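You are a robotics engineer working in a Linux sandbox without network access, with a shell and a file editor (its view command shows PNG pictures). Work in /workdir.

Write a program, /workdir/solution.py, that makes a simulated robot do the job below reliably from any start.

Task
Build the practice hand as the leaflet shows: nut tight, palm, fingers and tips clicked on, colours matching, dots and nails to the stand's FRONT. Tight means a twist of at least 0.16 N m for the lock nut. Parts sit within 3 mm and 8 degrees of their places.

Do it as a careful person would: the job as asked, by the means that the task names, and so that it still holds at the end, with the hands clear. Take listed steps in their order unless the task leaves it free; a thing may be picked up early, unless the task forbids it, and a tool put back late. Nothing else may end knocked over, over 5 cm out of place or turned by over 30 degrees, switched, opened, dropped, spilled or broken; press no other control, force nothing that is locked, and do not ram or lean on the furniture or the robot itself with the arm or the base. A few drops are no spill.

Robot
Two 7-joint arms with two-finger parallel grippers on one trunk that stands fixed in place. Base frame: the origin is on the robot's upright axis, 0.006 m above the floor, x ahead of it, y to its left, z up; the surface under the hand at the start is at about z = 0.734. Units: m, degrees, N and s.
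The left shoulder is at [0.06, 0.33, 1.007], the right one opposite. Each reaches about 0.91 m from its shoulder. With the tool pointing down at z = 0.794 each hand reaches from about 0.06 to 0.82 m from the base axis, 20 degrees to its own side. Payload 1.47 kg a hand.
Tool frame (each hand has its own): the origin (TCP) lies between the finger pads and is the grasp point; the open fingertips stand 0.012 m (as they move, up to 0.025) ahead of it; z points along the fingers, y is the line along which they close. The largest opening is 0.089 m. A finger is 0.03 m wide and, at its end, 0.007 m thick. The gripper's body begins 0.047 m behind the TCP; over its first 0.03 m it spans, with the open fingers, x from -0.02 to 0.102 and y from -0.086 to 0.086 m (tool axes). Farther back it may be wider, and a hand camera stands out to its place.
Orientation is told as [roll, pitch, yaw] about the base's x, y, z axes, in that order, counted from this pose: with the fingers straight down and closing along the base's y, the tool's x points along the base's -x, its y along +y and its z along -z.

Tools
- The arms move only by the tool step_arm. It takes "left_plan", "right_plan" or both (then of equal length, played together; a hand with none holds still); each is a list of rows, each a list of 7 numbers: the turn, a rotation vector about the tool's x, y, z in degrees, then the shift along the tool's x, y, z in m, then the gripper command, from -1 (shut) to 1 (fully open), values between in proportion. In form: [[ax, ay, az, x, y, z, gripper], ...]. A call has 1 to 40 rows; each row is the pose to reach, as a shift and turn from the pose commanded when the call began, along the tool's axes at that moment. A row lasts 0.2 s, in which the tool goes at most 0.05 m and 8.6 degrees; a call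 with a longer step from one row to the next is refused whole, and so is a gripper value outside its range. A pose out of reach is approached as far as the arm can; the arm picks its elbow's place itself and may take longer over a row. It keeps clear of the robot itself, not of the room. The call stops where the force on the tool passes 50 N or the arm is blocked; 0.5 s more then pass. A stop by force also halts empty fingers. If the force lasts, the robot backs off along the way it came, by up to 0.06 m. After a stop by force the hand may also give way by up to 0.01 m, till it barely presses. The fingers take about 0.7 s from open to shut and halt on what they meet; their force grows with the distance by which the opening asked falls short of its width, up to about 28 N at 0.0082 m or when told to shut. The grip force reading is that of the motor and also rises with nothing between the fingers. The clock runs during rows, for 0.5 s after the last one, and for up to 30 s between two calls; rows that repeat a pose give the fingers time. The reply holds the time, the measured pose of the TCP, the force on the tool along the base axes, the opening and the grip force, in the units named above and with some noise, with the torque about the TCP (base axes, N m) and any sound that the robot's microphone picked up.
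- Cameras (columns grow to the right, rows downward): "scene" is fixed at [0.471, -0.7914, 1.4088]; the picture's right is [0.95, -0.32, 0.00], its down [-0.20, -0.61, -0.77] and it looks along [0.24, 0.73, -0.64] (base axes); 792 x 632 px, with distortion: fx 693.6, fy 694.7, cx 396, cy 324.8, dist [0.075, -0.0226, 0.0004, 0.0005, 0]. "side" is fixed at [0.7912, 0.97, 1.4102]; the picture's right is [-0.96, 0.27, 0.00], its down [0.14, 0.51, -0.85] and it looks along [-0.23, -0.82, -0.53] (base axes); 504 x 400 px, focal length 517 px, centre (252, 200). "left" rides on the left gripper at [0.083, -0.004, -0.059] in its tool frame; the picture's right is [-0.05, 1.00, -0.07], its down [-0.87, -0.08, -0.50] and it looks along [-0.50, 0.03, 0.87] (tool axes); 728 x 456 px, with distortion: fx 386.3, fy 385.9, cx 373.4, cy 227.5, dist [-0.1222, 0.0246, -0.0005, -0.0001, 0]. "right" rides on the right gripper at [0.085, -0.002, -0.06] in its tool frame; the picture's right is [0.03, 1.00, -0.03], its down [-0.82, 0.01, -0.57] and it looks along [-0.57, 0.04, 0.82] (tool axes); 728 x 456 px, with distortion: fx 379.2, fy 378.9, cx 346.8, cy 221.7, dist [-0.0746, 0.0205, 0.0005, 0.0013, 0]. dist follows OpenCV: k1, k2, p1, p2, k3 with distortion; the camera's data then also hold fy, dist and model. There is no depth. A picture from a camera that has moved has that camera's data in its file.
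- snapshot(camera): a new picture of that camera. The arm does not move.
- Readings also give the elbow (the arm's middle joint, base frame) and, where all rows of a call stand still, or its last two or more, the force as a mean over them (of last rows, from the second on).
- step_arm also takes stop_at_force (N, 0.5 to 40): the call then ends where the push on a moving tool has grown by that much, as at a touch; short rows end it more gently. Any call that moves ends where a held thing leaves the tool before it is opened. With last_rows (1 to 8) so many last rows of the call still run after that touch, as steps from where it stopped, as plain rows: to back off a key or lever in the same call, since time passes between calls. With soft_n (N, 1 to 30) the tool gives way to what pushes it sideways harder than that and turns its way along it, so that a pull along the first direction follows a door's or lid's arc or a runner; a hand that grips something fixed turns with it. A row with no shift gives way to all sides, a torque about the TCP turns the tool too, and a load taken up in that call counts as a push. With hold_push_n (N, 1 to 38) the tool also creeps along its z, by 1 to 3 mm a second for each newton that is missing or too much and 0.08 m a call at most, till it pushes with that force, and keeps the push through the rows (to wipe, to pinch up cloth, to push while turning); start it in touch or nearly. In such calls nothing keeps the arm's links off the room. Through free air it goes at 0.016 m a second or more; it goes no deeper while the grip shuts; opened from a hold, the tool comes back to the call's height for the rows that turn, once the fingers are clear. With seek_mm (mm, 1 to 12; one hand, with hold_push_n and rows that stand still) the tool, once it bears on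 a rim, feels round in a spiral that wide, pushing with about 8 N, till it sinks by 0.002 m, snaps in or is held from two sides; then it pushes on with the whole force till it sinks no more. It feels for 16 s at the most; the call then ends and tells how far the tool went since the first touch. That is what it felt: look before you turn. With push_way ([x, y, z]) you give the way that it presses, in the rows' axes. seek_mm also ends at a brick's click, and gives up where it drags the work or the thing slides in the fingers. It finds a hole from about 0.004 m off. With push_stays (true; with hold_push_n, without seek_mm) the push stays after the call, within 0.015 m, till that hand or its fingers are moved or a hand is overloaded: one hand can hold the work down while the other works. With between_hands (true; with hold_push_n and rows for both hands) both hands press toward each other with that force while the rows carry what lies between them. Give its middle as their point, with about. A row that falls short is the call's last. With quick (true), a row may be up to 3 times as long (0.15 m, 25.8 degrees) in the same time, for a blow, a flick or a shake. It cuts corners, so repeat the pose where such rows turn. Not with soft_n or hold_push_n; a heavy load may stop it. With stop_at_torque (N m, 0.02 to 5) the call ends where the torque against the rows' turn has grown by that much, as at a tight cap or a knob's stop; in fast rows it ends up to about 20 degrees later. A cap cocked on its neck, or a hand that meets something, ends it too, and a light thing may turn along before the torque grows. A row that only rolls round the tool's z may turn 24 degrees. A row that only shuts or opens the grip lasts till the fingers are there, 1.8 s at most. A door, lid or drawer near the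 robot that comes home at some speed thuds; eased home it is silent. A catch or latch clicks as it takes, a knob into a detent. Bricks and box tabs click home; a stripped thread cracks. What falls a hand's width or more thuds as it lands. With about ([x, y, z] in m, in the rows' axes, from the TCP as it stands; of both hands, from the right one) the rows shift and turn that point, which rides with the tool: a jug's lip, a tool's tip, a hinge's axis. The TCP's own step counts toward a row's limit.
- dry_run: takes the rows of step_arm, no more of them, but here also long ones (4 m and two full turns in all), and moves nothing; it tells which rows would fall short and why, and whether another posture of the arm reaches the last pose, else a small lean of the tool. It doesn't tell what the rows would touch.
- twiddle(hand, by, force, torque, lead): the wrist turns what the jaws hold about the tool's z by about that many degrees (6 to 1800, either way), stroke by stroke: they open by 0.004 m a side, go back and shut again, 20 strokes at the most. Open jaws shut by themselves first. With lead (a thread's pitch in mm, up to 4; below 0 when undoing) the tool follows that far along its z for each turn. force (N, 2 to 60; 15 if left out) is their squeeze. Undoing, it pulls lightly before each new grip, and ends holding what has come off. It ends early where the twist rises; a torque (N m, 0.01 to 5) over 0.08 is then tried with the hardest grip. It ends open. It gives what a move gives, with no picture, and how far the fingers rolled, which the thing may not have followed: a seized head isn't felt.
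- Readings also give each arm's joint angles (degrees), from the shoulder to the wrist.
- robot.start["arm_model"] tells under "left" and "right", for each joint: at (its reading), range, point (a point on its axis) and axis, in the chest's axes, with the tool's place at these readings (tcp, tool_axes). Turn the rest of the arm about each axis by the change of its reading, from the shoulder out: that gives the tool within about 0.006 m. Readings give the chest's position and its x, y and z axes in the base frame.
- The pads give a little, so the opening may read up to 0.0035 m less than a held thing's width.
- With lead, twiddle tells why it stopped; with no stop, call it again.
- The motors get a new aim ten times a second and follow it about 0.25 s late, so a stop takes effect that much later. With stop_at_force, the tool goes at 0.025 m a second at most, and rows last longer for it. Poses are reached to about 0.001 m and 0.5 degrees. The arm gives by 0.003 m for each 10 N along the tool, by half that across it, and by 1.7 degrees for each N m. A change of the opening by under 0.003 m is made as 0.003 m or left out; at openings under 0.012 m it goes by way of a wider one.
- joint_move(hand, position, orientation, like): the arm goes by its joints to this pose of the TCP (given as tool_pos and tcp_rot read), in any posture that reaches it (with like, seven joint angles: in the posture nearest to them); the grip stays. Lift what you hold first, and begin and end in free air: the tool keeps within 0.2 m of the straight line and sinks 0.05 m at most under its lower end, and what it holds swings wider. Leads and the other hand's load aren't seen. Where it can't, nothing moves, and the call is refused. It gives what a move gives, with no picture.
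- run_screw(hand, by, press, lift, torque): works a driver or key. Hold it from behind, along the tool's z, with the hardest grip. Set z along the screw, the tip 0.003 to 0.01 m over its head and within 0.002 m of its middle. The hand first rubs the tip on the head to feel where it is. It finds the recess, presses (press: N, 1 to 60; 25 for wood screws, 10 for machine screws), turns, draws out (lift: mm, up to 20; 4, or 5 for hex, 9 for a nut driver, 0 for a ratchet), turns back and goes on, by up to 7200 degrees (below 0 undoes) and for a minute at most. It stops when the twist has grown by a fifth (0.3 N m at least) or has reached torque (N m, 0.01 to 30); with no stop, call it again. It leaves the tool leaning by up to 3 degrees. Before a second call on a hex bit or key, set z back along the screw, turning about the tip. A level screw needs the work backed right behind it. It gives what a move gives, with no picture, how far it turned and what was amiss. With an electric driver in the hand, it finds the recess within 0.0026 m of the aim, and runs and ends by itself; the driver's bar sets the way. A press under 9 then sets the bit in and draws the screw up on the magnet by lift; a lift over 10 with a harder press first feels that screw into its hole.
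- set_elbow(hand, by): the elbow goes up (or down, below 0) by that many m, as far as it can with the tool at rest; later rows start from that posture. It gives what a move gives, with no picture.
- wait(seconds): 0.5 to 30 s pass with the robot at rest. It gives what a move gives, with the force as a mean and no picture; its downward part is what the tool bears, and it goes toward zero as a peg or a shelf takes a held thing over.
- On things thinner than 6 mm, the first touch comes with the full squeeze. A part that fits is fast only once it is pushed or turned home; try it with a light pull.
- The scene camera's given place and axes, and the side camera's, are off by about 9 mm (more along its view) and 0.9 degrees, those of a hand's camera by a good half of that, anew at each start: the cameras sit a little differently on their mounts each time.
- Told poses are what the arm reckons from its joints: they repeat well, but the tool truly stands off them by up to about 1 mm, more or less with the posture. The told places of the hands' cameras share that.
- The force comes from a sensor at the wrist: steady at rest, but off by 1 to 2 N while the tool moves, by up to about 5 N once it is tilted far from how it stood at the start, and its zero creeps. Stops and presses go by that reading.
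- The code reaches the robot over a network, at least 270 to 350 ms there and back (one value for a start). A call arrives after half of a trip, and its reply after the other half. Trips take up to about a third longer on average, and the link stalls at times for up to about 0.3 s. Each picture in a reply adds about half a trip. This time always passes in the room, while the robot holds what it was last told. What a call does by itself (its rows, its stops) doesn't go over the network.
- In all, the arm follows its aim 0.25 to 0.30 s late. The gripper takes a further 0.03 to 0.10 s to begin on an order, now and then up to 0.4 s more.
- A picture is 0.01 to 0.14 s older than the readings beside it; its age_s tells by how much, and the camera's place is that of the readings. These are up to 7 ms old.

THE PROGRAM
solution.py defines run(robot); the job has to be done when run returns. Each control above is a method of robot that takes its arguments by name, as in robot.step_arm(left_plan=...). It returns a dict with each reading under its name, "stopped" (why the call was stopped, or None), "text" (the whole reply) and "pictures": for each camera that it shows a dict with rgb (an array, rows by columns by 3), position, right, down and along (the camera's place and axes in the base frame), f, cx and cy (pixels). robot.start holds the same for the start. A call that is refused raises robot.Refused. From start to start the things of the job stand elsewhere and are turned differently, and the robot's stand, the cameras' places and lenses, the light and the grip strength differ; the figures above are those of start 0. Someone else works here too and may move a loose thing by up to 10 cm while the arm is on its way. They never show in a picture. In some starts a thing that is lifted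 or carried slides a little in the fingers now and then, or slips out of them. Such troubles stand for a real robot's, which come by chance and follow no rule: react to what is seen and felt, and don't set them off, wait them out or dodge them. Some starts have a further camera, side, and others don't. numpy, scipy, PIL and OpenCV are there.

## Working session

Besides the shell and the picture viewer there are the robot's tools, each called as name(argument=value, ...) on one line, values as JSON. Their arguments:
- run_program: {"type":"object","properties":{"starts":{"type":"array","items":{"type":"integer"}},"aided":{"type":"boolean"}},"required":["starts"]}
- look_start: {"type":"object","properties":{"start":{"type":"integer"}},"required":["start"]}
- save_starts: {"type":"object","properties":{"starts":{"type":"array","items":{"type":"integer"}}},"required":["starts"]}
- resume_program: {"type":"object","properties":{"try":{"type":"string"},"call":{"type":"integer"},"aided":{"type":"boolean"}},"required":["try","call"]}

Start 0 reads:
time_s: 0.0
left_tool_pos: [0.4695, 0.6443, 0.9881]
left_tcp_rot: [0.0, 0.0, 0.0]
left_ft_force: [0.0, 0.0, 0.0]
left_torque: [0.0, 0.0, 0.0]
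left_gripper_width: 0.0888
left_grip_force: 0.0
left_joint angles: [-23.6, 8.4, -14.9, 103.6, 2.3, 68.3, 140.7]
left_elbow: [0.1398, 0.3798, 1.289]
right_tool_pos: [0.4901, -0.2057, 0.9859]
right_tcp_rot: [-0.1, -0.1, 0.1]
right_ft_force: [0.0, 0.0, 0.0]
right_torque: [0.0, 0.0, 0.0]
right_gripper_width: 0.0888
right_grip_force: 0.1
right_joint angles: [101.5, -26.3, -74.7, 118.0, -26.9, 71.4, -142.6]
right_elbow: [0.1329, -0.4349, 1.2759]
chest position: [0.0002, -0.0, 1.0071]
chest axes: [[1.0, -0.0003, 0.0], [0.0003, 1.0, 0.0], [0.0, 0.0, 1.0]]
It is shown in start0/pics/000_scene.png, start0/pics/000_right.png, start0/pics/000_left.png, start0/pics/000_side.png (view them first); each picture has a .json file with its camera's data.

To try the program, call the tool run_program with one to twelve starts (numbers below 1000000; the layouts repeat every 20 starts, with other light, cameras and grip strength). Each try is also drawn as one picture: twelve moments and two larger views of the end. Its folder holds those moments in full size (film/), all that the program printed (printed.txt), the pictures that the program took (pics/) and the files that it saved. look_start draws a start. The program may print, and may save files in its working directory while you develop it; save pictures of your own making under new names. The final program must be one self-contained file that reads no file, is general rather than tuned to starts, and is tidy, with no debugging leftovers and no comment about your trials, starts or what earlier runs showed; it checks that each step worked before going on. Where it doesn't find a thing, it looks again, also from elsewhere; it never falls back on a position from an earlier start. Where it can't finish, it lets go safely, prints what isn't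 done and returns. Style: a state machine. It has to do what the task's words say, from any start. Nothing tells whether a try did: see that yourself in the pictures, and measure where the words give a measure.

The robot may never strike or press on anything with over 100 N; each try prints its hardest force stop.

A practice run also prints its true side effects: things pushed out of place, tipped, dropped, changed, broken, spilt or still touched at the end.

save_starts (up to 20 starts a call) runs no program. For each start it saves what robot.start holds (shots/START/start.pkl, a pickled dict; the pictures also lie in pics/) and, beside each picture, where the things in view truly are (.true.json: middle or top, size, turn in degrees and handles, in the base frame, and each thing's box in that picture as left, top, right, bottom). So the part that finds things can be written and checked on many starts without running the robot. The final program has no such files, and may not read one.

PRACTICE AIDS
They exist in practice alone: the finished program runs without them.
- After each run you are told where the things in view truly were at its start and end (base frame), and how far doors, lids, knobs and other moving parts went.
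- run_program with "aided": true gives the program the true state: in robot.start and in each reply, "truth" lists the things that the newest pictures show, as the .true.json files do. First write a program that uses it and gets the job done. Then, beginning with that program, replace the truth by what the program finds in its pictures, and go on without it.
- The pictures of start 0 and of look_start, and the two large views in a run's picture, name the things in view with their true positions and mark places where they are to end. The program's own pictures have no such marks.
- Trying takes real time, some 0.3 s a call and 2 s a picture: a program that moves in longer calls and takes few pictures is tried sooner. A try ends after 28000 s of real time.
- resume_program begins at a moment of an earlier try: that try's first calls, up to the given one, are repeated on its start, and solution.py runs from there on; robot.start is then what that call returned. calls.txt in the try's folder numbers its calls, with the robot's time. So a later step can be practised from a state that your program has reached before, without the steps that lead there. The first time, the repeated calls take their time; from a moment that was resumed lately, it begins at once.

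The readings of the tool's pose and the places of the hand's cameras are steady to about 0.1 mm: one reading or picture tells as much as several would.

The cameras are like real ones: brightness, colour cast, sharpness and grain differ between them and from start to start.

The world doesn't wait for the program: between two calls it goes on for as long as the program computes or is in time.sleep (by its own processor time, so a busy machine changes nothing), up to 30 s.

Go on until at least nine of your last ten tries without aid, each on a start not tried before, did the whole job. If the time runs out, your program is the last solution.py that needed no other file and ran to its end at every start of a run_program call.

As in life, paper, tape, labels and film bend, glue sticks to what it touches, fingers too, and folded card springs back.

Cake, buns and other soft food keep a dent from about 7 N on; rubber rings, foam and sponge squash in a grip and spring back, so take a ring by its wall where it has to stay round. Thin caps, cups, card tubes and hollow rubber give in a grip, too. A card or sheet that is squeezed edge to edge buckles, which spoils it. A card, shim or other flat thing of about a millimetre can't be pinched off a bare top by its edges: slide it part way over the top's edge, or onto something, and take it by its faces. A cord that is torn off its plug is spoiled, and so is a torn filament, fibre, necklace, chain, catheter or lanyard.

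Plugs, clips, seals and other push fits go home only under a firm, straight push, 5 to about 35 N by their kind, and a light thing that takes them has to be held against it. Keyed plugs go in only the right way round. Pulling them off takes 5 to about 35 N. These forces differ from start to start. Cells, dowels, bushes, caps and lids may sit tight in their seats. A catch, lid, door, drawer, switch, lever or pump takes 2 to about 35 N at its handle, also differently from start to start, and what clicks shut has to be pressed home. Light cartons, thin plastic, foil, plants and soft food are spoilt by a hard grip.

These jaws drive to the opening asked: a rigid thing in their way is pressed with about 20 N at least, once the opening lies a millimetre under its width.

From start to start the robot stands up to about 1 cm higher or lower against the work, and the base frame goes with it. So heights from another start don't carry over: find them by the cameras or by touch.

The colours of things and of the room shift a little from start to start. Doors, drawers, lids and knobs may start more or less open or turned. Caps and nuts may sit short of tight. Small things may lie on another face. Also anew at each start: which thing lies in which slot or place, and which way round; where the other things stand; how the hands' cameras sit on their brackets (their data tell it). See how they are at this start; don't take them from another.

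```bash
cd /workdir && ls -laR . | head -50 && for f in start0/pics/*.json; do echo $f; cat $f; echo; done; nproc; free -g; python3 -c "import cv2,scipy,numpy,sys;print(cv2.__version__,scipy.__version__,numpy.__version__,sys.version)"
```

```text
.:
total 16
drwxr-xr-x  4 agent agent 4096 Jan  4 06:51 .
drwxr-xr-x 22 root  root  4096 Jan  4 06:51 ..
drwxr-xr-x  2 agent agent 4096 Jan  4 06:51 pics
drwxr-xr-x  3 agent agent 4096 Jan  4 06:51 start0

./pics:
total 8
drwxr-xr-x 2 agent agent 4096 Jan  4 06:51 .
drwxr-xr-x 4 agent agent 4096 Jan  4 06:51 ..

./start0:
total 12
drwxr-xr-x 3 agent agent 4096 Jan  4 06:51 .
drwxr-xr-x 4 agent agent 4096 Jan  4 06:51 ..
drwxr-xr-x 2 agent agent 4096 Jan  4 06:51 pics

./start0/pics:
total 1892
drwxr-xr-x 2 agent agent   4096 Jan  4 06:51 .
drwxr-xr-x 3 agent agent   4096 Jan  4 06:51 ..
-rw-r--r-- 1 agent agent    274 Jan  1  1970 000_left.json
-rw-r--r-- 1 agent agent 441798 Jan  1  1970 000_left.png
-rw-r--r-- 1 agent agent    274 Jan  1  1970 000_right.json
-rw-r--r-- 1 agent agent 487209 Jan  1  1970 000_right.png
-rw-r--r-- 1 agent agent    274 Jan  1  1970 000_scene.json
-rw-r--r-- 1 agent agent 654260 Jan  1  1970 000_scene.png
-rw-r--r-- 1 agent agent    196 Jan  1  1970 000_side.json
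-rw-r--r-- 1 agent agent 326167 Jan  1  1970 000_side.png
start0/pics/000_left.json
{"position": [0.388, 0.64, 1.0471], "right": [0.052, 0.9965, 0.0664], "down": [0.8646, -0.0781, 0.4963], "along": [0.4998, 0.0316, -0.8656], "f": 386.3, "cx": 373.4, "cy": 227.5, "fy": 385.9, "dist": [-0.1222, 0.0246, -0.0005, -0.0001, 0], "model": "radial", "age_s": 0.049}
start0/pics/000_right.json
{"position": [0.406, -0.2091, 1.046], "right": [-0.0303, 0.9992, 0.0242], "down": [0.822, 0.0111, 0.5693], "along": [0.5686, 0.0372, -0.8218], "f": 379.2, "cx": 346.8, "cy": 221.7, "fy": 378.9, "dist": [-0.0746, 0.0205, 0.0005, 0.0013, 0], "model": "radial", "age_s": 0.028}
start0/pics/000_scene.json
{"position": [0.471, -0.7914, 1.4088], "right": [0.9485, -0.3169, 0.0], "down": [-0.2026, -0.6063, -0.769], "along": [0.2437, 0.7293, -0.6393], "f": 693.6, "cx": 396.0, "cy": 324.8, "fy": 694.7, "dist": [0.075, -0.0226, 0.0004, 0.0005, 0], "model": "radial", "age_s": 0.078}
start0/pics/000_side.json
{"position": [0.7912, 0.97, 1.4102], "right": [-0.9641, 0.2654, 0.0], "down": [0.1401, 0.5089, -0.8493], "along": [-0.2254, -0.8189, -0.5278], "f": 516.6, "cx": 252.0, "cy": 200.0, "age_s": 0.056}
2
               total        used        free      shared  buff/cache   available
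Mem:               3           0           3           0           0           3
Swap:              0           0           0
4.12.0 1.16.1 2.3.5 3.13.15 (main, Aug  5 2026, 12:25:43) [GCC 15.3.0]
```

View /workdir/start0/pics/000_scene.png

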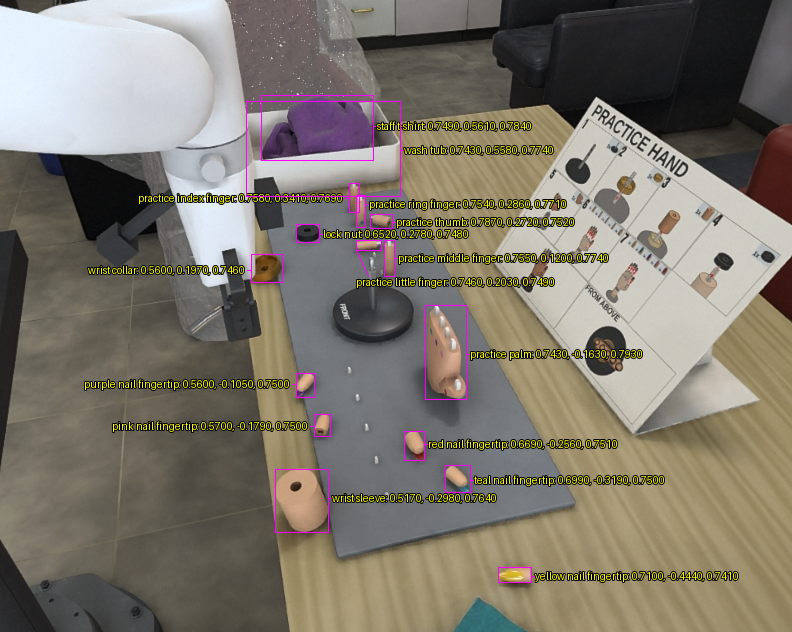

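View /workdir/start0/pics/000_right.png

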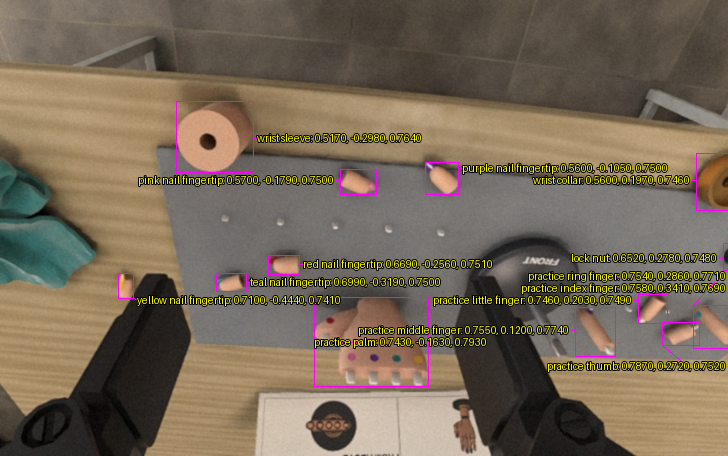

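View /workdir/start0/pics/000_left.png

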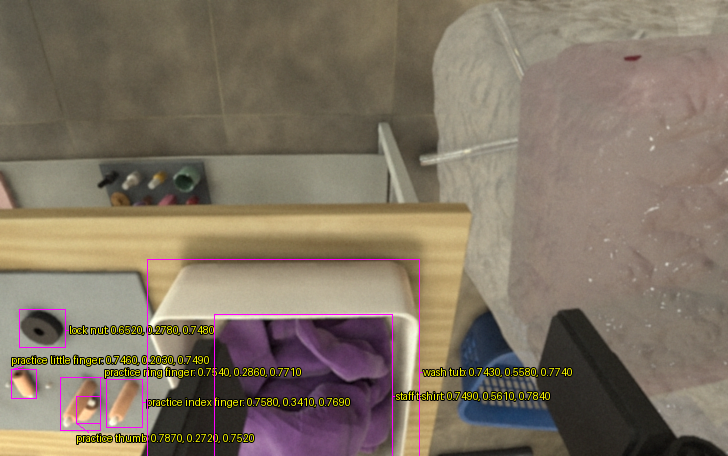

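View /workdir/start0/pics/000_side.png

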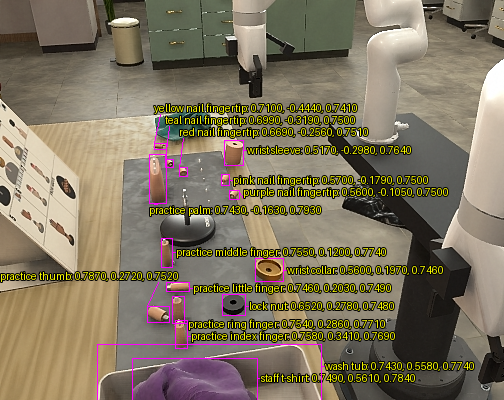

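save_starts(starts=[0,1,2,3,4,5,6,7,8,9,10,11,12,13,14,15,16,17,18,19])

```text
shots/0: start.pkl, pics/000_scene.true.json, pics/000_right.true.json, pics/000_left.true.json, pics/000_side.true.json
shots/1: start.pkl, pics/000_scene.true.json, pics/000_right.true.json, pics/000_left.true.json, pics/000_side.true.json
shots/2: start.pkl, pics/000_scene.true.json, pics/000_right.true.json, pics/000_left.true.json, pics/000_side.true.json
shots/3: start.pkl, pics/000_scene.true.json, pics/000_right.true.json, pics/000_left.true.json, pics/000_side.true.json
shots/4: start.pkl, pics/000_scene.true.json, pics/000_right.true.json, pics/000_left.true.json, pics/000_side.true.json
shots/5: start.pkl, pics/000_scene.true.json, pics/000_right.true.json, pics/000_left.true.json, pics/000_side.true.json
shots/6: start.pkl, pics/000_scene.true.json, pics/000_right.true.json, pics/000_left.true.json, pics/000_side.true.json
shots/7: start.pkl, pics/000_scene.true.json, pics/000_right.true.json, pics/000_left.true.json, pics/000_side.true.json
shots/8: start.pkl, pics/000_scene.true.json, pics/000_right.true.json, pics/000_left.true.json, pics/000_side.true.json
shots/9: start.pkl, pics/000_scene.true.json, pics/000_right.true.json, pics/000_left.true.json, pics/000_side.true.json
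shots/10: start.pkl, pics/000_scene.true.json, pics/000_right.true.json, pics/000_left.true.json, pics/000_side.true.json
shots/11: start.pkl, pics/000_scene.true.json, pics/000_right.true.json, pics/000_left.true.json, pics/000_side.true.json
shots/12: start.pkl, pics/000_scene.true.json, pics/000_right.true.json, pics/000_left.true.json, pics/000_side.true.json
shots/13: start.pkl, pics/000_scene.true.json, pics/000_right.true.json, pics/000_left.true.json, pics/000_side.true.json
shots/14: start.pkl, pics/000_scene.true.json, pics/000_right.true.json, pics/000_left.true.json, pics/000_side.true.json
shots/15: start.pkl, pics/000_scene.true.json, pics/000_right.true.json, pics/000_left.true.json, pics/000_side.true.json
shots/16: start.pkl, pics/000_scene.true.json, pics/000_right.true.json, pics/000_left.true.json, pics/000_side.true.json
shots/17: start.pkl, pics/000_scene.true.json, pics/000_right.true.json, pics/000_left.true.json, pics/000_side.true.json
shots/18: start.pkl, pics/000_scene.true.json, pics/000_right.true.json, pics/000_left.true.json, pics/000_side.true.json
shots/19: start.pkl, pics/000_scene.true.json, pics/000_right.true.json, pics/000_left.true.json, pics/000_side.true.json
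```

```bash
cd /workdir && ls -R shots | head -40; ls pics | head; cat shots/0/pics/*scene*.true.json
```

```text
shots:
0
1
10
11
12
13
14
15
16
17
18
19
2
3
4
5
6
7
8
9

shots/0:
pics
start.pkl

shots/0/pics:
000_left.json
000_left.png
000_left.true.json
000_right.json
000_right.png
000_right.true.json
000_scene.json
000_scene.png
000_scene.true.json
000_side.json
000_side.png
000_side.true.json

{"time_s": 0.0, "things": [{"name": "wrist collar", "centre": [0.56, 0.197, 0.746], "size": [0.056, 0.054, 0.014], "yaw": -127.0, "tilt": 11, "foot_top_z": [0.732, 0.76], "box": [251, 254, 282, 282]}, {"name": "wrist sleeve", "centre": [0.517, -0.298, 0.764], "size": [0.047, 0.045, 0.052], "yaw": 105.0, "tilt": 10, "foot_top_z": [0.733, 0.794], "box": [275, 469, 328, 532]}, {"name": "lock nut", "centre": [0.652, 0.278, 0.748], "size": [0.042, 0.04, 0.012], "yaw": 5.0, "tilt": 0, "foot_top_z": [0.742, 0.754], "box": [296, 224, 319, 242]}, {"name": "practice palm", "centre": [0.743, -0.163, 0.793], "size": [0.12, 0.036, 0.102], "yaw": -94.0, "tilt": 0, "foot_top_z": [0.742, 0.844], "box": [425, 305, 466, 399]}, {"name": "practice thumb", "centre": [0.787, 0.272, 0.752], "size": [0.021, 0.02, 0.039], "yaw": -136.0, "tilt": 89, "foot_top_z": [0.742, 0.762], "box": [370, 214, 392, 228]}, {"name": "practice index finger", "centre": [0.758, 0.341, 0.769], "size": [0.018, 0.017, 0.055], "yaw": 104.0, "tilt": 0, "foot_top_z": [0.742, 0.797], "box": [349, 183, 359, 212]}, {"name": "practice middle finger", "centre": [0.755, 0.12, 0.774], "size": [0.019, 0.017, 0.064], "yaw": -98.0, "tilt": 0, "foot_top_z": [0.742, 0.806], "box": [384, 240, 394, 276]}, {"name": "practice ring finger", "centre": [0.754, 0.286, 0.771], "size": [0.018, 0.017, 0.058], "yaw": 0.0, "tilt": 0, "foot_top_z": [0.742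, 0.8], "box": [356, 195, 365, 227]}, {"name": "practice little finger", "centre": [0.746, 0.203, 0.749], "size": [0.016, 0.015, 0.043], "yaw": 82.0, "tilt": 90, "foot_top_z": [0.742, 0.757], "box": [356, 240, 381, 250]}, {"name": "red nail fingertip", "centre": [0.669, -0.256, 0.751], "size": [0.019, 0.019, 0.033], "yaw": 2.0, "tilt": 87, "foot_top_z": [0.741, 0.761], "box": [404, 431, 424, 460]}, {"name": "pink nail fingertip", "centre": [0.57, -0.179, 0.75], "size": [0.017, 0.016, 0.033], "yaw": 153.0, "tilt": 87, "foot_top_z": [0.741, 0.759], "box": [314, 414, 330, 436]}, {"name": "purple nail fingertip", "centre": [0.56, -0.105, 0.75], "size": [0.017, 0.017, 0.033], "yaw": -41.0, "tilt": 87, "foot_top_z": [0.741, 0.759], "box": [296, 373, 314, 397]}, {"name": "teal nail fingertip", "centre": [0.699, -0.319, 0.75], "size": [0.016, 0.016, 0.033], "yaw": 20.0, "tilt": 87, "foot_top_z": [0.741, 0.759], "box": [445, 465, 470, 492]}, {"name": "yellow nail fingertip", "centre": [0.71, -0.444, 0.741], "size": [0.015, 0.015, 0.033], "yaw": 75.0, "tilt": 98, "foot_top_z": [0.728, 0.753], "box": [498, 567, 531, 582]}, {"name": "staff t-shirt", "centre": [0.749, 0.561, 0.784], "corners": [[0.66, 0.648, 0.742], [0.628, 0.524, 0.748], [0.829, 0.468, 0.805], [0.858, 0.649, 0.753]], "top_z": 0.878, "own_corners": [[0.799, 0.657, 0.74], [0.778, 0.626, 0.739], [0.716, 0.66, 0.769], [0.731, 0.659, 0.742]], "lies_open": 0.12, "neck": [0.724, 0.504, 0.816], "box": [261, 95, 373, 160]}, {"name": "wash tub", "centre": [0.743, 0.558, 0.774], "size": [0.3, 0.23, 0.08], "yaw": -4.0, "tilt": 0, "foot_top_z": [0.734, 0.814], "box": [246, 101, 400, 196]}]}
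```

```bash
cd /workdir && cat > /tmp/a.py <<'E'
import pickle,json,glob
import numpy as np
d=pickle.load(open('shots/0/start.pkl','rb'))
for k,v in d.items():
    if k=='pictures':
        for c,p in v.items(): print(c,{a:(b if a!='rgb' else b.shape) for a,b in p.items()})
    else: print(k,v)
for s in range(20):
    T={}
    for f in glob.glob(f'shots/{s}/pics/*.true.json'):
        for t in json.load(open(f))['things']: T[t['name']]=t
    d=pickle.load(open(f'shots/{s}/start.pkl','rb'))
    print('==',s,d['left_tool_pos'],d['right_tool_pos'],list(d['pictures']))
    if s<5:
      for n,t in sorted(T.items()):
        print('  ',n,t.get('centre'),t.get('size'),t.get('yaw'),t.get('tilt'),t.get('foot_top_z'), {k:v for k,v in t.items() if k not in('name','centre','size','yaw','tilt','foot_top_z','box','corners','own_corners')})
E
python3 /tmp/a.py
```

```text
stopped None
text time_s: 0.0
left_tool_pos: [0.4695, 0.6443, 0.9881]
left_tcp_rot: [0.0, 0.0, 0.0]
left_ft_force: [0.0, 0.0, 0.0]
left_torque: [0.0, 0.0, 0.0]
left_gripper_width: 0.0888
left_grip_force: 0.0
left_joint angles: [-23.6, 8.4, -14.9, 103.6, 2.3, 68.3, 140.7]
left_elbow: [0.1398, 0.3798, 1.289]
right_tool_pos: [0.4901, -0.2057, 0.9859]
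right_tcp_rot: [-0.1, -0.1, 0.1]
right_ft_force: [0.0, 0.0, 0.0]
right_torque: [0.0, 0.0, 0.0]
right_gripper_width: 0.0888
right_grip_force: 0.1
right_joint angles: [101.5, -26.3, -74.7, 118.0, -26.9, 71.4, -142.6]
right_elbow: [0.1329, -0.4349, 1.2759]
chest position: [0.0002, -0.0, 1.0071]
chest axes: [[1.0, -0.0003, 0.0], [0.0003, 1.0, 0.0], [0.0, 0.0, 1.0]]
time_s 0.0
left_tool_pos [0.4695, 0.6443, 0.9881]
left_tcp_rot [0.0, 0.0, 0.0]
left_ft_force [0.0, 0.0, 0.0]
left_torque [0.0, 0.0, 0.0]
left_gripper_width 0.0888
left_grip_force 0.0
left_joint angles [-23.6, 8.4, -14.9, 103.6, 2.3, 68.3, 140.7]
left_elbow [0.1398, 0.3798, 1.289]
right_tool_pos [0.4901, -0.2057, 0.9859]
right_tcp_rot [-0.1, -0.1, 0.1]
right_ft_force [0.0, 0.0, 0.0]
right_torque [0.0, 0.0, 0.0]
right_gripper_width 0.0888
right_grip_force 0.1
right_joint angles [101.5, -26.3, -74.7, 118.0, -26.9, 71.4, -142.6]
right_elbow [0.1329, -0.4349, 1.2759]
chest position [0.0002, -0.0, 1.0071]
chest axes [[1.0, -0.0003, 0.0], [0.0003, 1.0, 0.0], [0.0, 0.0, 1.0]]
scene {'position': array([ 0.471 , -0.7914,  1.4088]), 'right': array([ 0.9485, -0.3169,  0.    ]), 'down': array([-0.2026, -0.6063, -0.769 ]), 'along': array([ 0.2437,  0.7293, -0.6393]), 'f': 693.6, 'cx': 396.0, 'cy': 324.8, 'fy': 694.7, 'dist': array([ 0.075 , -0.0226,  0.0004,  0.0005,  0.    ]), 'model': 'radial', 'age_s': 0.078, 'rgb': (632, 792, 3)}
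right {'position': array([ 0.406 , -0.2091,  1.046 ]), 'right': array([-0.0303,  0.9992,  0.0242]), 'down': array([0.822 , 0.0111, 0.5693]), 'along': array([ 0.5686,  0.0372, -0.8218]), 'f': 379.2, 'cx': 346.8, 'cy': 221.7, 'fy': 378.9, 'dist': array([-0.0746,  0.0205,  0.0005,  0.0013,  0.    ]), 'model': 'radial', 'age_s': 0.028, 'rgb': (456, 728, 3)}
left {'position': array([0.388 , 0.64  , 1.0471]), 'right': array([0.052 , 0.9965, 0.0664]), 'down': array([ 0.8646, -0.0781,  0.4963]), 'along': array([ 0.4998,  0.0316, -0.8656]), 'f': 386.3, 'cx': 373.4, 'cy': 227.5, 'fy': 385.9, 'dist': array([-1.222e-01,  2.460e-02, -5.000e-04, -1.000e-04,  0.000e+00]), 'model': 'radial', 'age_s': 0.049, 'rgb': (456, 728, 3)}
side {'position': array([0.7912, 0.97  , 1.4102]), 'right': array([-0.9641,  0.2654,  0.    ]), 'down': array([ 0.1401,  0.5089, -0.8493]), 'along': array([-0.2254, -0.8189, -0.5278]), 'f': 516.6, 'cx': 252.0, 'cy': 200.0, 'age_s': 0.056, 'rgb': (400, 504, 3)}
arm_model {'left': {'at': [-23.62, 8.38, -14.9, 103.59, 2.35, 68.33, 140.75], 'range': [[-175.0, 175.0], [-116.0, 118.0], [-175.0, 175.0], [-3.0, 181.0], [-175.0, 175.0], [-95.0, 178.0], [-175.0, 175.0]], 'point': [[0.06, 0.33, 0.0], [0.06, 0.33, 0.0], [0.0991, 0.3471, 0.2899], [0.1397, 0.3796, 0.2825], [0.4104, 0.5965, 0.2279], [0.4104, 0.5965, 0.2279], [0.4693, 0.6446, 0.1309]], 'axis': [[0.0, 0.0, -1.0], [-0.4007, 0.9162, 0.0], [-0.1335, -0.0584, -0.9893], [-0.6204, 0.7834, 0.0375], [-0.7198, -0.5877, 0.3694], [-0.6326, 0.7745, -0.0006], [-0.0003, 0.0006, 1.0]], 'slides': [False, False, False, False, False, False, False], 'tcp': [0.4693, 0.6445, -0.0189], 'tool_axes': [[-1.0, 0.0002, -0.0003], [0.0002, 1.0, -0.0006], [0.0003, -0.0006, -1.0]]}, 'right': {'at': [101.51, -26.28, -74.73, 117.95, -26.93, 71.45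, -142.55], 'range': [[-175.0, 175.0], [-116.0, 118.0], [-175.0, 175.0], [-3.0, 181.0], [-175.0, 175.0], [-95.0, 178.0], [-175.0, 175.0]], 'point': [[0.06, -0.33, 0.0], [0.06, -0.33, 0.0], [0.0859, -0.4571, 0.2627], [0.133, -0.4349, 0.2688], [0.4293, -0.2513, 0.2258], [0.4293, -0.2513, 0.2258], [0.4897, -0.2051, 0.1288]], 'axis': [[0.0, 0.0, 1.0], [-0.9799, -0.1995, 0.0], [0.0883, -0.4339, 0.8966], [-0.4305, 0.7951, 0.4271], [0.752, 0.5777, -0.3173], [-0.6099, 0.7925, -0.0026], [0.0023, -0.0015, -1.0]], 'slides': [False, False, False, False, False, False, False], 'tcp': [0.4901, -0.2053, -0.021], 'tool_axes': [[-1.0, -0.0023, -0.0023], [-0.0023, 1.0, -0.0015], [0.0023, -0.0015, -1.0]]}}
== 0 [0.4695, 0.6443, 0.9881] [0.4901, -0.2057, 0.9859] ['scene', 'right', 'left', 'side']
   lock nut [0.652, 0.278, 0.748] [0.042, 0.04, 0.012] 5.0 0 [0.742, 0.754] {}
   pink nail fingertip [0.57, -0.179, 0.75] [0.017, 0.016, 0.033] 153.0 87 [0.741, 0.759] {}
   practice index finger [0.758, 0.341, 0.769] [0.018, 0.017, 0.055] 104.0 0 [0.742, 0.797] {}
   practice little finger [0.746, 0.203, 0.749] [0.016, 0.015, 0.043] 82.0 90 [0.742, 0.757] {}
   practice middle finger [0.755, 0.12, 0.774] [0.019, 0.017, 0.064] -98.0 0 [0.742, 0.806] {}
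   practice palm [0.743, -0.163, 0.793] [0.12, 0.036, 0.102] -94.0 0 [0.742, 0.844] {}
   practice ring finger [0.754, 0.286, 0.771] [0.018, 0.017, 0.058] 0.0 0 [0.742, 0.8] {}
   practice thumb [0.787, 0.272, 0.752] [0.021, 0.02, 0.039] -136.0 89 [0.742, 0.762] {}
   purple nail fingertip [0.56, -0.105, 0.75] [0.017, 0.017, 0.033] -41.0 87 [0.741, 0.759] {}
   red nail fingertip [0.669, -0.256, 0.751] [0.019, 0.019, 0.033] 2.0 87 [0.741, 0.761] {}
   staff t-shirt [0.749, 0.561, 0.784] None None None None {'top_z': 0.878, 'lies_open': 0.12, 'neck': [0.724, 0.504, 0.816]}
   teal nail fingertip [0.699, -0.319, 0.75] [0.016, 0.016, 0.033] 20.0 87 [0.741, 0.759] {}
   wash tub [0.743, 0.558, 0.774] [0.3, 0.23, 0.08] -4.0 0 [0.734, 0.814] {}
   wrist collar [0.56, 0.197, 0.746] [0.056, 0.054, 0.014] -127.0 11 [0.732, 0.76] {}
   wrist sleeve [0.517, -0.298, 0.764] [0.047, 0.045, 0.052] 105.0 10 [0.733, 0.794] {}
   yellow nail fingertip [0.71, -0.444, 0.741] [0.015, 0.015, 0.033] 75.0 98 [0.728, 0.753] {}
== 1 [0.3561, 0.5992, 1.1085] [0.3657, -0.1403, 1.0809] ['scene', 'right', 'left', 'side']
   lock nut [0.657, 0.379, 0.761] [0.042, 0.04, 0.012] -134.0 0 [0.755, 0.767] {}
   pink nail fingertip [0.599, -0.244, 0.763] [0.017, 0.016, 0.033] -49.0 87 [0.754, 0.772] {}
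   practice index finger [0.771, 0.422, 0.783] [0.018, 0.017, 0.055] 84.0 0 [0.755, 0.81] {}
   practice little finger [0.776, 0.272, 0.777] [0.016, 0.015, 0.043] -129.0 0 [0.755, 0.798] {}
   practice middle finger [0.767, 0.2, 0.787] [0.019, 0.017, 0.064] 113.0 0 [0.755, 0.819] {}
   practice palm [0.726, -0.055, 0.773] [0.12, 0.036, 0.102] 26.0 95 [0.745, 0.802] {}
   practice ring finger [0.773, 0.39, 0.784] [0.018, 0.017, 0.058] 138.0 0 [0.755, 0.813] {}
   practice thumb [0.697, 0.31, 0.765] [0.021, 0.02, 0.039] -163.0 89 [0.755, 0.775] {}
   purple nail fingertip [0.586, 0.052, 0.763] [0.017, 0.017, 0.033] 122.0 87 [0.754, 0.773] {}
   red nail fingertip [0.586, -0.316, 0.757] [0.019, 0.019, 0.033] 26.0 87 [0.746, 0.767] {}
   teal nail fingertip [0.552, -0.314, 0.755] [0.016, 0.016, 0.033] -178.0 87 [0.746, 0.764] {}
   wrist collar [0.605, 0.308, 0.762] [0.056, 0.054, 0.014] -22.0 0 [0.755, 0.769] {}
   wrist sleeve [0.578, -0.123, 0.781] [0.047, 0.045, 0.052] -1.0 0 [0.755, 0.807] {}
   yellow nail fingertip [0.675, -0.317, 0.754] [0.015, 0.015, 0.033] -152.0 97 [0.742, 0.767] {}
== 2 [0.5539, 0.3169, 0.9924] [0.4039, -0.5351, 1.0615] ['scene', 'right', 'left', 'side']
   lock nut [0.581, 0.464, 0.753] [0.042, 0.04, 0.012] 24.0 0 [0.747, 0.759] {}
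   pink nail fingertip [0.695, -0.127, 0.755] [0.017, 0.016, 0.033] 168.0 87 [0.746, 0.765] {}
   practice hand board [0.684, 0.194, 0.747] [0.78, 0.28, 0.015] -85.0 0 [0.739, 0.754] {}
   practice hand stand [0.674, 0.194, 0.801] [0.124, 0.124, 0.108] -85.0 0 [0.747, 0.856] {}
   practice index finger [0.678, 0.54, 0.756] [0.018, 0.017, 0.055] 104.0 90 [0.747, 0.765] {}
   practice little finger [0.686, 0.363, 0.769] [0.016, 0.015, 0.043] -24.0 0 [0.747, 0.79] {}
   practice middle finger [0.705, 0.321, 0.779] [0.019, 0.017, 0.064] 19.0 0 [0.747, 0.811] {}
   practice palm [0.75, 0.026, 0.798] [0.12, 0.036, 0.102] -85.0 0 [0.747, 0.849] {}
   practice ring finger [0.683, 0.484, 0.776] [0.018, 0.017, 0.058] -153.0 0 [0.747, 0.805] {}
   practice thumb [0.786, 0.394, 0.757] [0.021, 0.02, 0.039] -55.0 89 [0.747, 0.768] {}
   purple nail fingertip [0.558, 0.107, 0.756] [0.017, 0.017, 0.033] 50.0 86 [0.746, 0.765] {}
   red nail fingertip [0.694, 0.018, 0.757] [0.019, 0.019, 0.033] 79.0 87 [0.746, 0.767] {}
   teal nail fingertip [0.661, -0.049, 0.755] [0.016, 0.016, 0.033] -61.0 87 [0.746, 0.764] {}
   wrist collar [0.623, 0.362, 0.754] [0.056, 0.054, 0.014] -85.0 0 [0.747, 0.761] {}
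   wrist sleeve [0.827, 0.026, 0.773] [0.047, 0.045, 0.052] 8.0 0 [0.747, 0.799] {}
   yellow nail fingertip [0.655, 0.02, 0.754] [0.015, 0.015, 0.033] 98.0 94 [0.746, 0.763] {}
== 3 [0.4438, 0.6754, 1.0359] [0.4465, -0.2432, 1.023] ['scene', 'right', 'left', 'side']
   lock nut [0.603, 0.334, 0.748] [0.042, 0.04, 0.012] 132.0 0 [0.742, 0.754] {}
   pink nail fingertip [0.744, -0.32, 0.75] [0.017, 0.016, 0.033] 113.0 87 [0.741, 0.759] {}
   practice index finger [0.703, 0.384, 0.769] [0.018, 0.017, 0.055] -57.0 0 [0.742, 0.797] {}
   practice little finger [0.711, 0.226, 0.763] [0.016, 0.015, 0.043] -58.0 0 [0.742, 0.785] {}
   practice middle finger [0.723, 0.188, 0.774] [0.019, 0.017, 0.064] 128.0 0 [0.742, 0.806] {}
   practice palm [0.765, -0.107, 0.793] [0.12, 0.036, 0.102] -86.0 0 [0.742, 0.844] {}
   practice ring finger [0.714, 0.339, 0.771] [0.018, 0.017, 0.058] -62.0 0 [0.742, 0.8] {}
   practice thumb [0.682, 0.325, 0.752] [0.021, 0.02, 0.039] 31.0 89 [0.742, 0.762] {}
   purple nail fingertip [0.588, -0.085, 0.75] [0.017, 0.017, 0.033] 165.0 87 [0.741, 0.759] {}
   red nail fingertip [0.553, -0.149, 0.743] [0.019, 0.019, 0.033] -89.0 87 [0.733, 0.754] {}
   staff t-shirt [0.672, 0.61, 0.784] None None None None {'top_z': 0.879, 'lies_open': 0.12, 'neck': [0.654, 0.55, 0.816]}
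   teal nail fingertip [0.606, -0.343, 0.747] [0.016, 0.016, 0.033] -149.0 68 [0.733, 0.761] {}
   wash tub [0.666, 0.607, 0.774] [0.3, 0.23, 0.08] 4.0 0 [0.734, 0.814] {}
   wrist collar [0.523, 0.268, 0.745] [0.056, 0.054, 0.014] -135.0 9 [0.732, 0.758] {}
   wrist sleeve [0.712, -0.279, 0.768] [0.047, 0.045, 0.052] -12.0 0 [0.742, 0.794] {}
   yellow nail fingertip [0.843, -0.081, 0.749] [0.015, 0.015, 0.033] 85.0 94 [0.74, 0.757] {}
== 4 [0.4517, 0.6665, 1.0326] [0.4156, -0.2035, 1.0718] ['scene', 'right', 'left', 'side']
   lock nut [0.647, 0.334, 0.763] [0.042, 0.04, 0.012] 98.0 0 [0.757, 0.769] {}
   pink nail fingertip [0.601, -0.293, 0.765] [0.017, 0.016, 0.033] 84.0 87 [0.756, 0.775] {}
   practice index finger [0.762, 0.389, 0.785] [0.018, 0.017, 0.055] 173.0 0 [0.757, 0.812] {}
   practice little finger [0.741, 0.22, 0.779] [0.016, 0.015, 0.043] 2.0 0 [0.757, 0.8] {}
   practice middle finger [0.753, 0.191, 0.766] [0.019, 0.017, 0.064] 111.0 90 [0.757, 0.775] {}
   practice palm [0.704, -0.14, 0.772] [0.12, 0.036, 0.102] -27.0 96 [0.745, 0.798] {}
   practice ring finger [0.746, 0.332, 0.786] [0.018, 0.017, 0.058] -73.0 0 [0.757, 0.815] {}
   practice thumb [0.79, 0.288, 0.767] [0.021, 0.02, 0.039] 127.0 89 [0.757, 0.778] {}
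   purple nail fingertip [0.578, -0.016, 0.766] [0.017, 0.017, 0.033] 11.0 87 [0.756, 0.775] {}
   red nail fingertip [0.573, -0.152, 0.767] [0.019, 0.019, 0.033] -155.0 87 [0.756, 0.777] {}
   staff t-shirt [0.752, 0.608, 0.799] None None None None {'top_z': 0.894, 'lies_open': 0.12, 'neck': [0.726, 0.551, 0.832]}
   teal nail fingertip [0.583, -0.196, 0.765] [0.016, 0.016, 0.033] -134.0 87 [0.756, 0.774] {}
   wash tub [0.745, 0.605, 0.789] [0.3, 0.23, 0.08] -4.0 0 [0.749, 0.829] {}
   wrist collar [0.582, 0.078, 0.764] [0.056, 0.054, 0.014] 89.0 0 [0.757, 0.771] {}
   wrist sleeve [0.657, -0.312, 0.783] [0.047, 0.045, 0.052] -139.0 0 [0.757, 0.809] {}
   yellow nail fingertip [0.78, -0.108, 0.764] [0.015, 0.015, 0.033] 138.0 94 [0.756, 0.773] {}
== 5 [0.3368, 0.6195, 1.1002] [0.3692, -0.1306, 1.0808] ['scene', 'right', 'left', 'side']
== 6 [0.4458, 0.125, 1.0116] [0.5385, -0.3171, 1.0286] ['scene', 'right', 'left', 'side']
== 7 [0.4185, 0.1976, 1.0761] [0.4234, -0.1854, 1.0466] ['scene', 'right', 'left', 'side']
== 8 [0.3233, 0.6315, 1.0739] [0.4359, -0.156, 1.0066] ['scene', 'right', 'left', 'side']
== 9 [0.3431, 0.6126, 1.1023] [0.4427, -0.1351, 1.055] ['scene', 'right', 'left', 'side']
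== 10 [0.4755, 0.6362, 1.0101] [0.4365, -0.2385, 1.0741] ['scene', 'right', 'left', 'side']
== 11 [0.4173, 0.2005, 1.0251] [0.4957, -0.2008, 0.9919] ['scene', 'right', 'left', 'side']
== 12 [0.3575, 0.5988, 1.0623] [0.4084, -0.2172, 1.0257] ['scene', 'right', 'left', 'side']
== 13 [0.4256, 0.1837, 1.0356] [0.3773, -0.1041, 1.0668] ['scene', 'right', 'left', 'side']
== 14 [0.3097, 0.6426, 1.0208] [0.5138, -0.0879, 1.0409] ['scene', 'right', 'left', 'side']
== 15 [0.3946, 0.2422, 1.1075] [0.3808, -0.0922, 1.0656] ['scene', 'right', 'left', 'side']
== 16 [0.5361, 0.3074, 1.0262] [0.5466, -0.249, 0.9893] ['scene', 'right', 'left', 'side']
== 17 [0.3928, 0.2448, 1.045] [0.3808, -0.0914, 1.068] ['scene', 'right', 'left', 'side']
== 18 [0.3544, 0.6015, 1.1117] [0.4251, -0.1834, 1.0352] ['scene', 'right', 'left', 'side']
== 19 [0.3318, 0.6238, 1.0989] [0.3726, -0.5804, 1.0822] ['scene', 'right', 'left', 'side']
```

```bash
cd /workdir && mkdir -p v && cat > /tmp/b.py <<'E'
from PIL import Image
for g in range(4):
    W=Image.new('RGB',(3*660,2*527))
    for i in range(6):
        s=g*6+i
        if s>19: break
        W.paste(Image.open(f'shots/{s}/pics/000_scene.png').resize((660,527),Image.LANCZOS),((i%3)*660,(i//3)*527))
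    W.save(f'v/sc{g}.jpg',quality=90)
im=Image.open('shots/0/pics/000_scene.png').crop((480,80,792,440)).resize((1248,1440),Image.LANCZOS);im.save('v/leaf.png')
E
python3 /tmp/b.py
```

```text
(no output)
```

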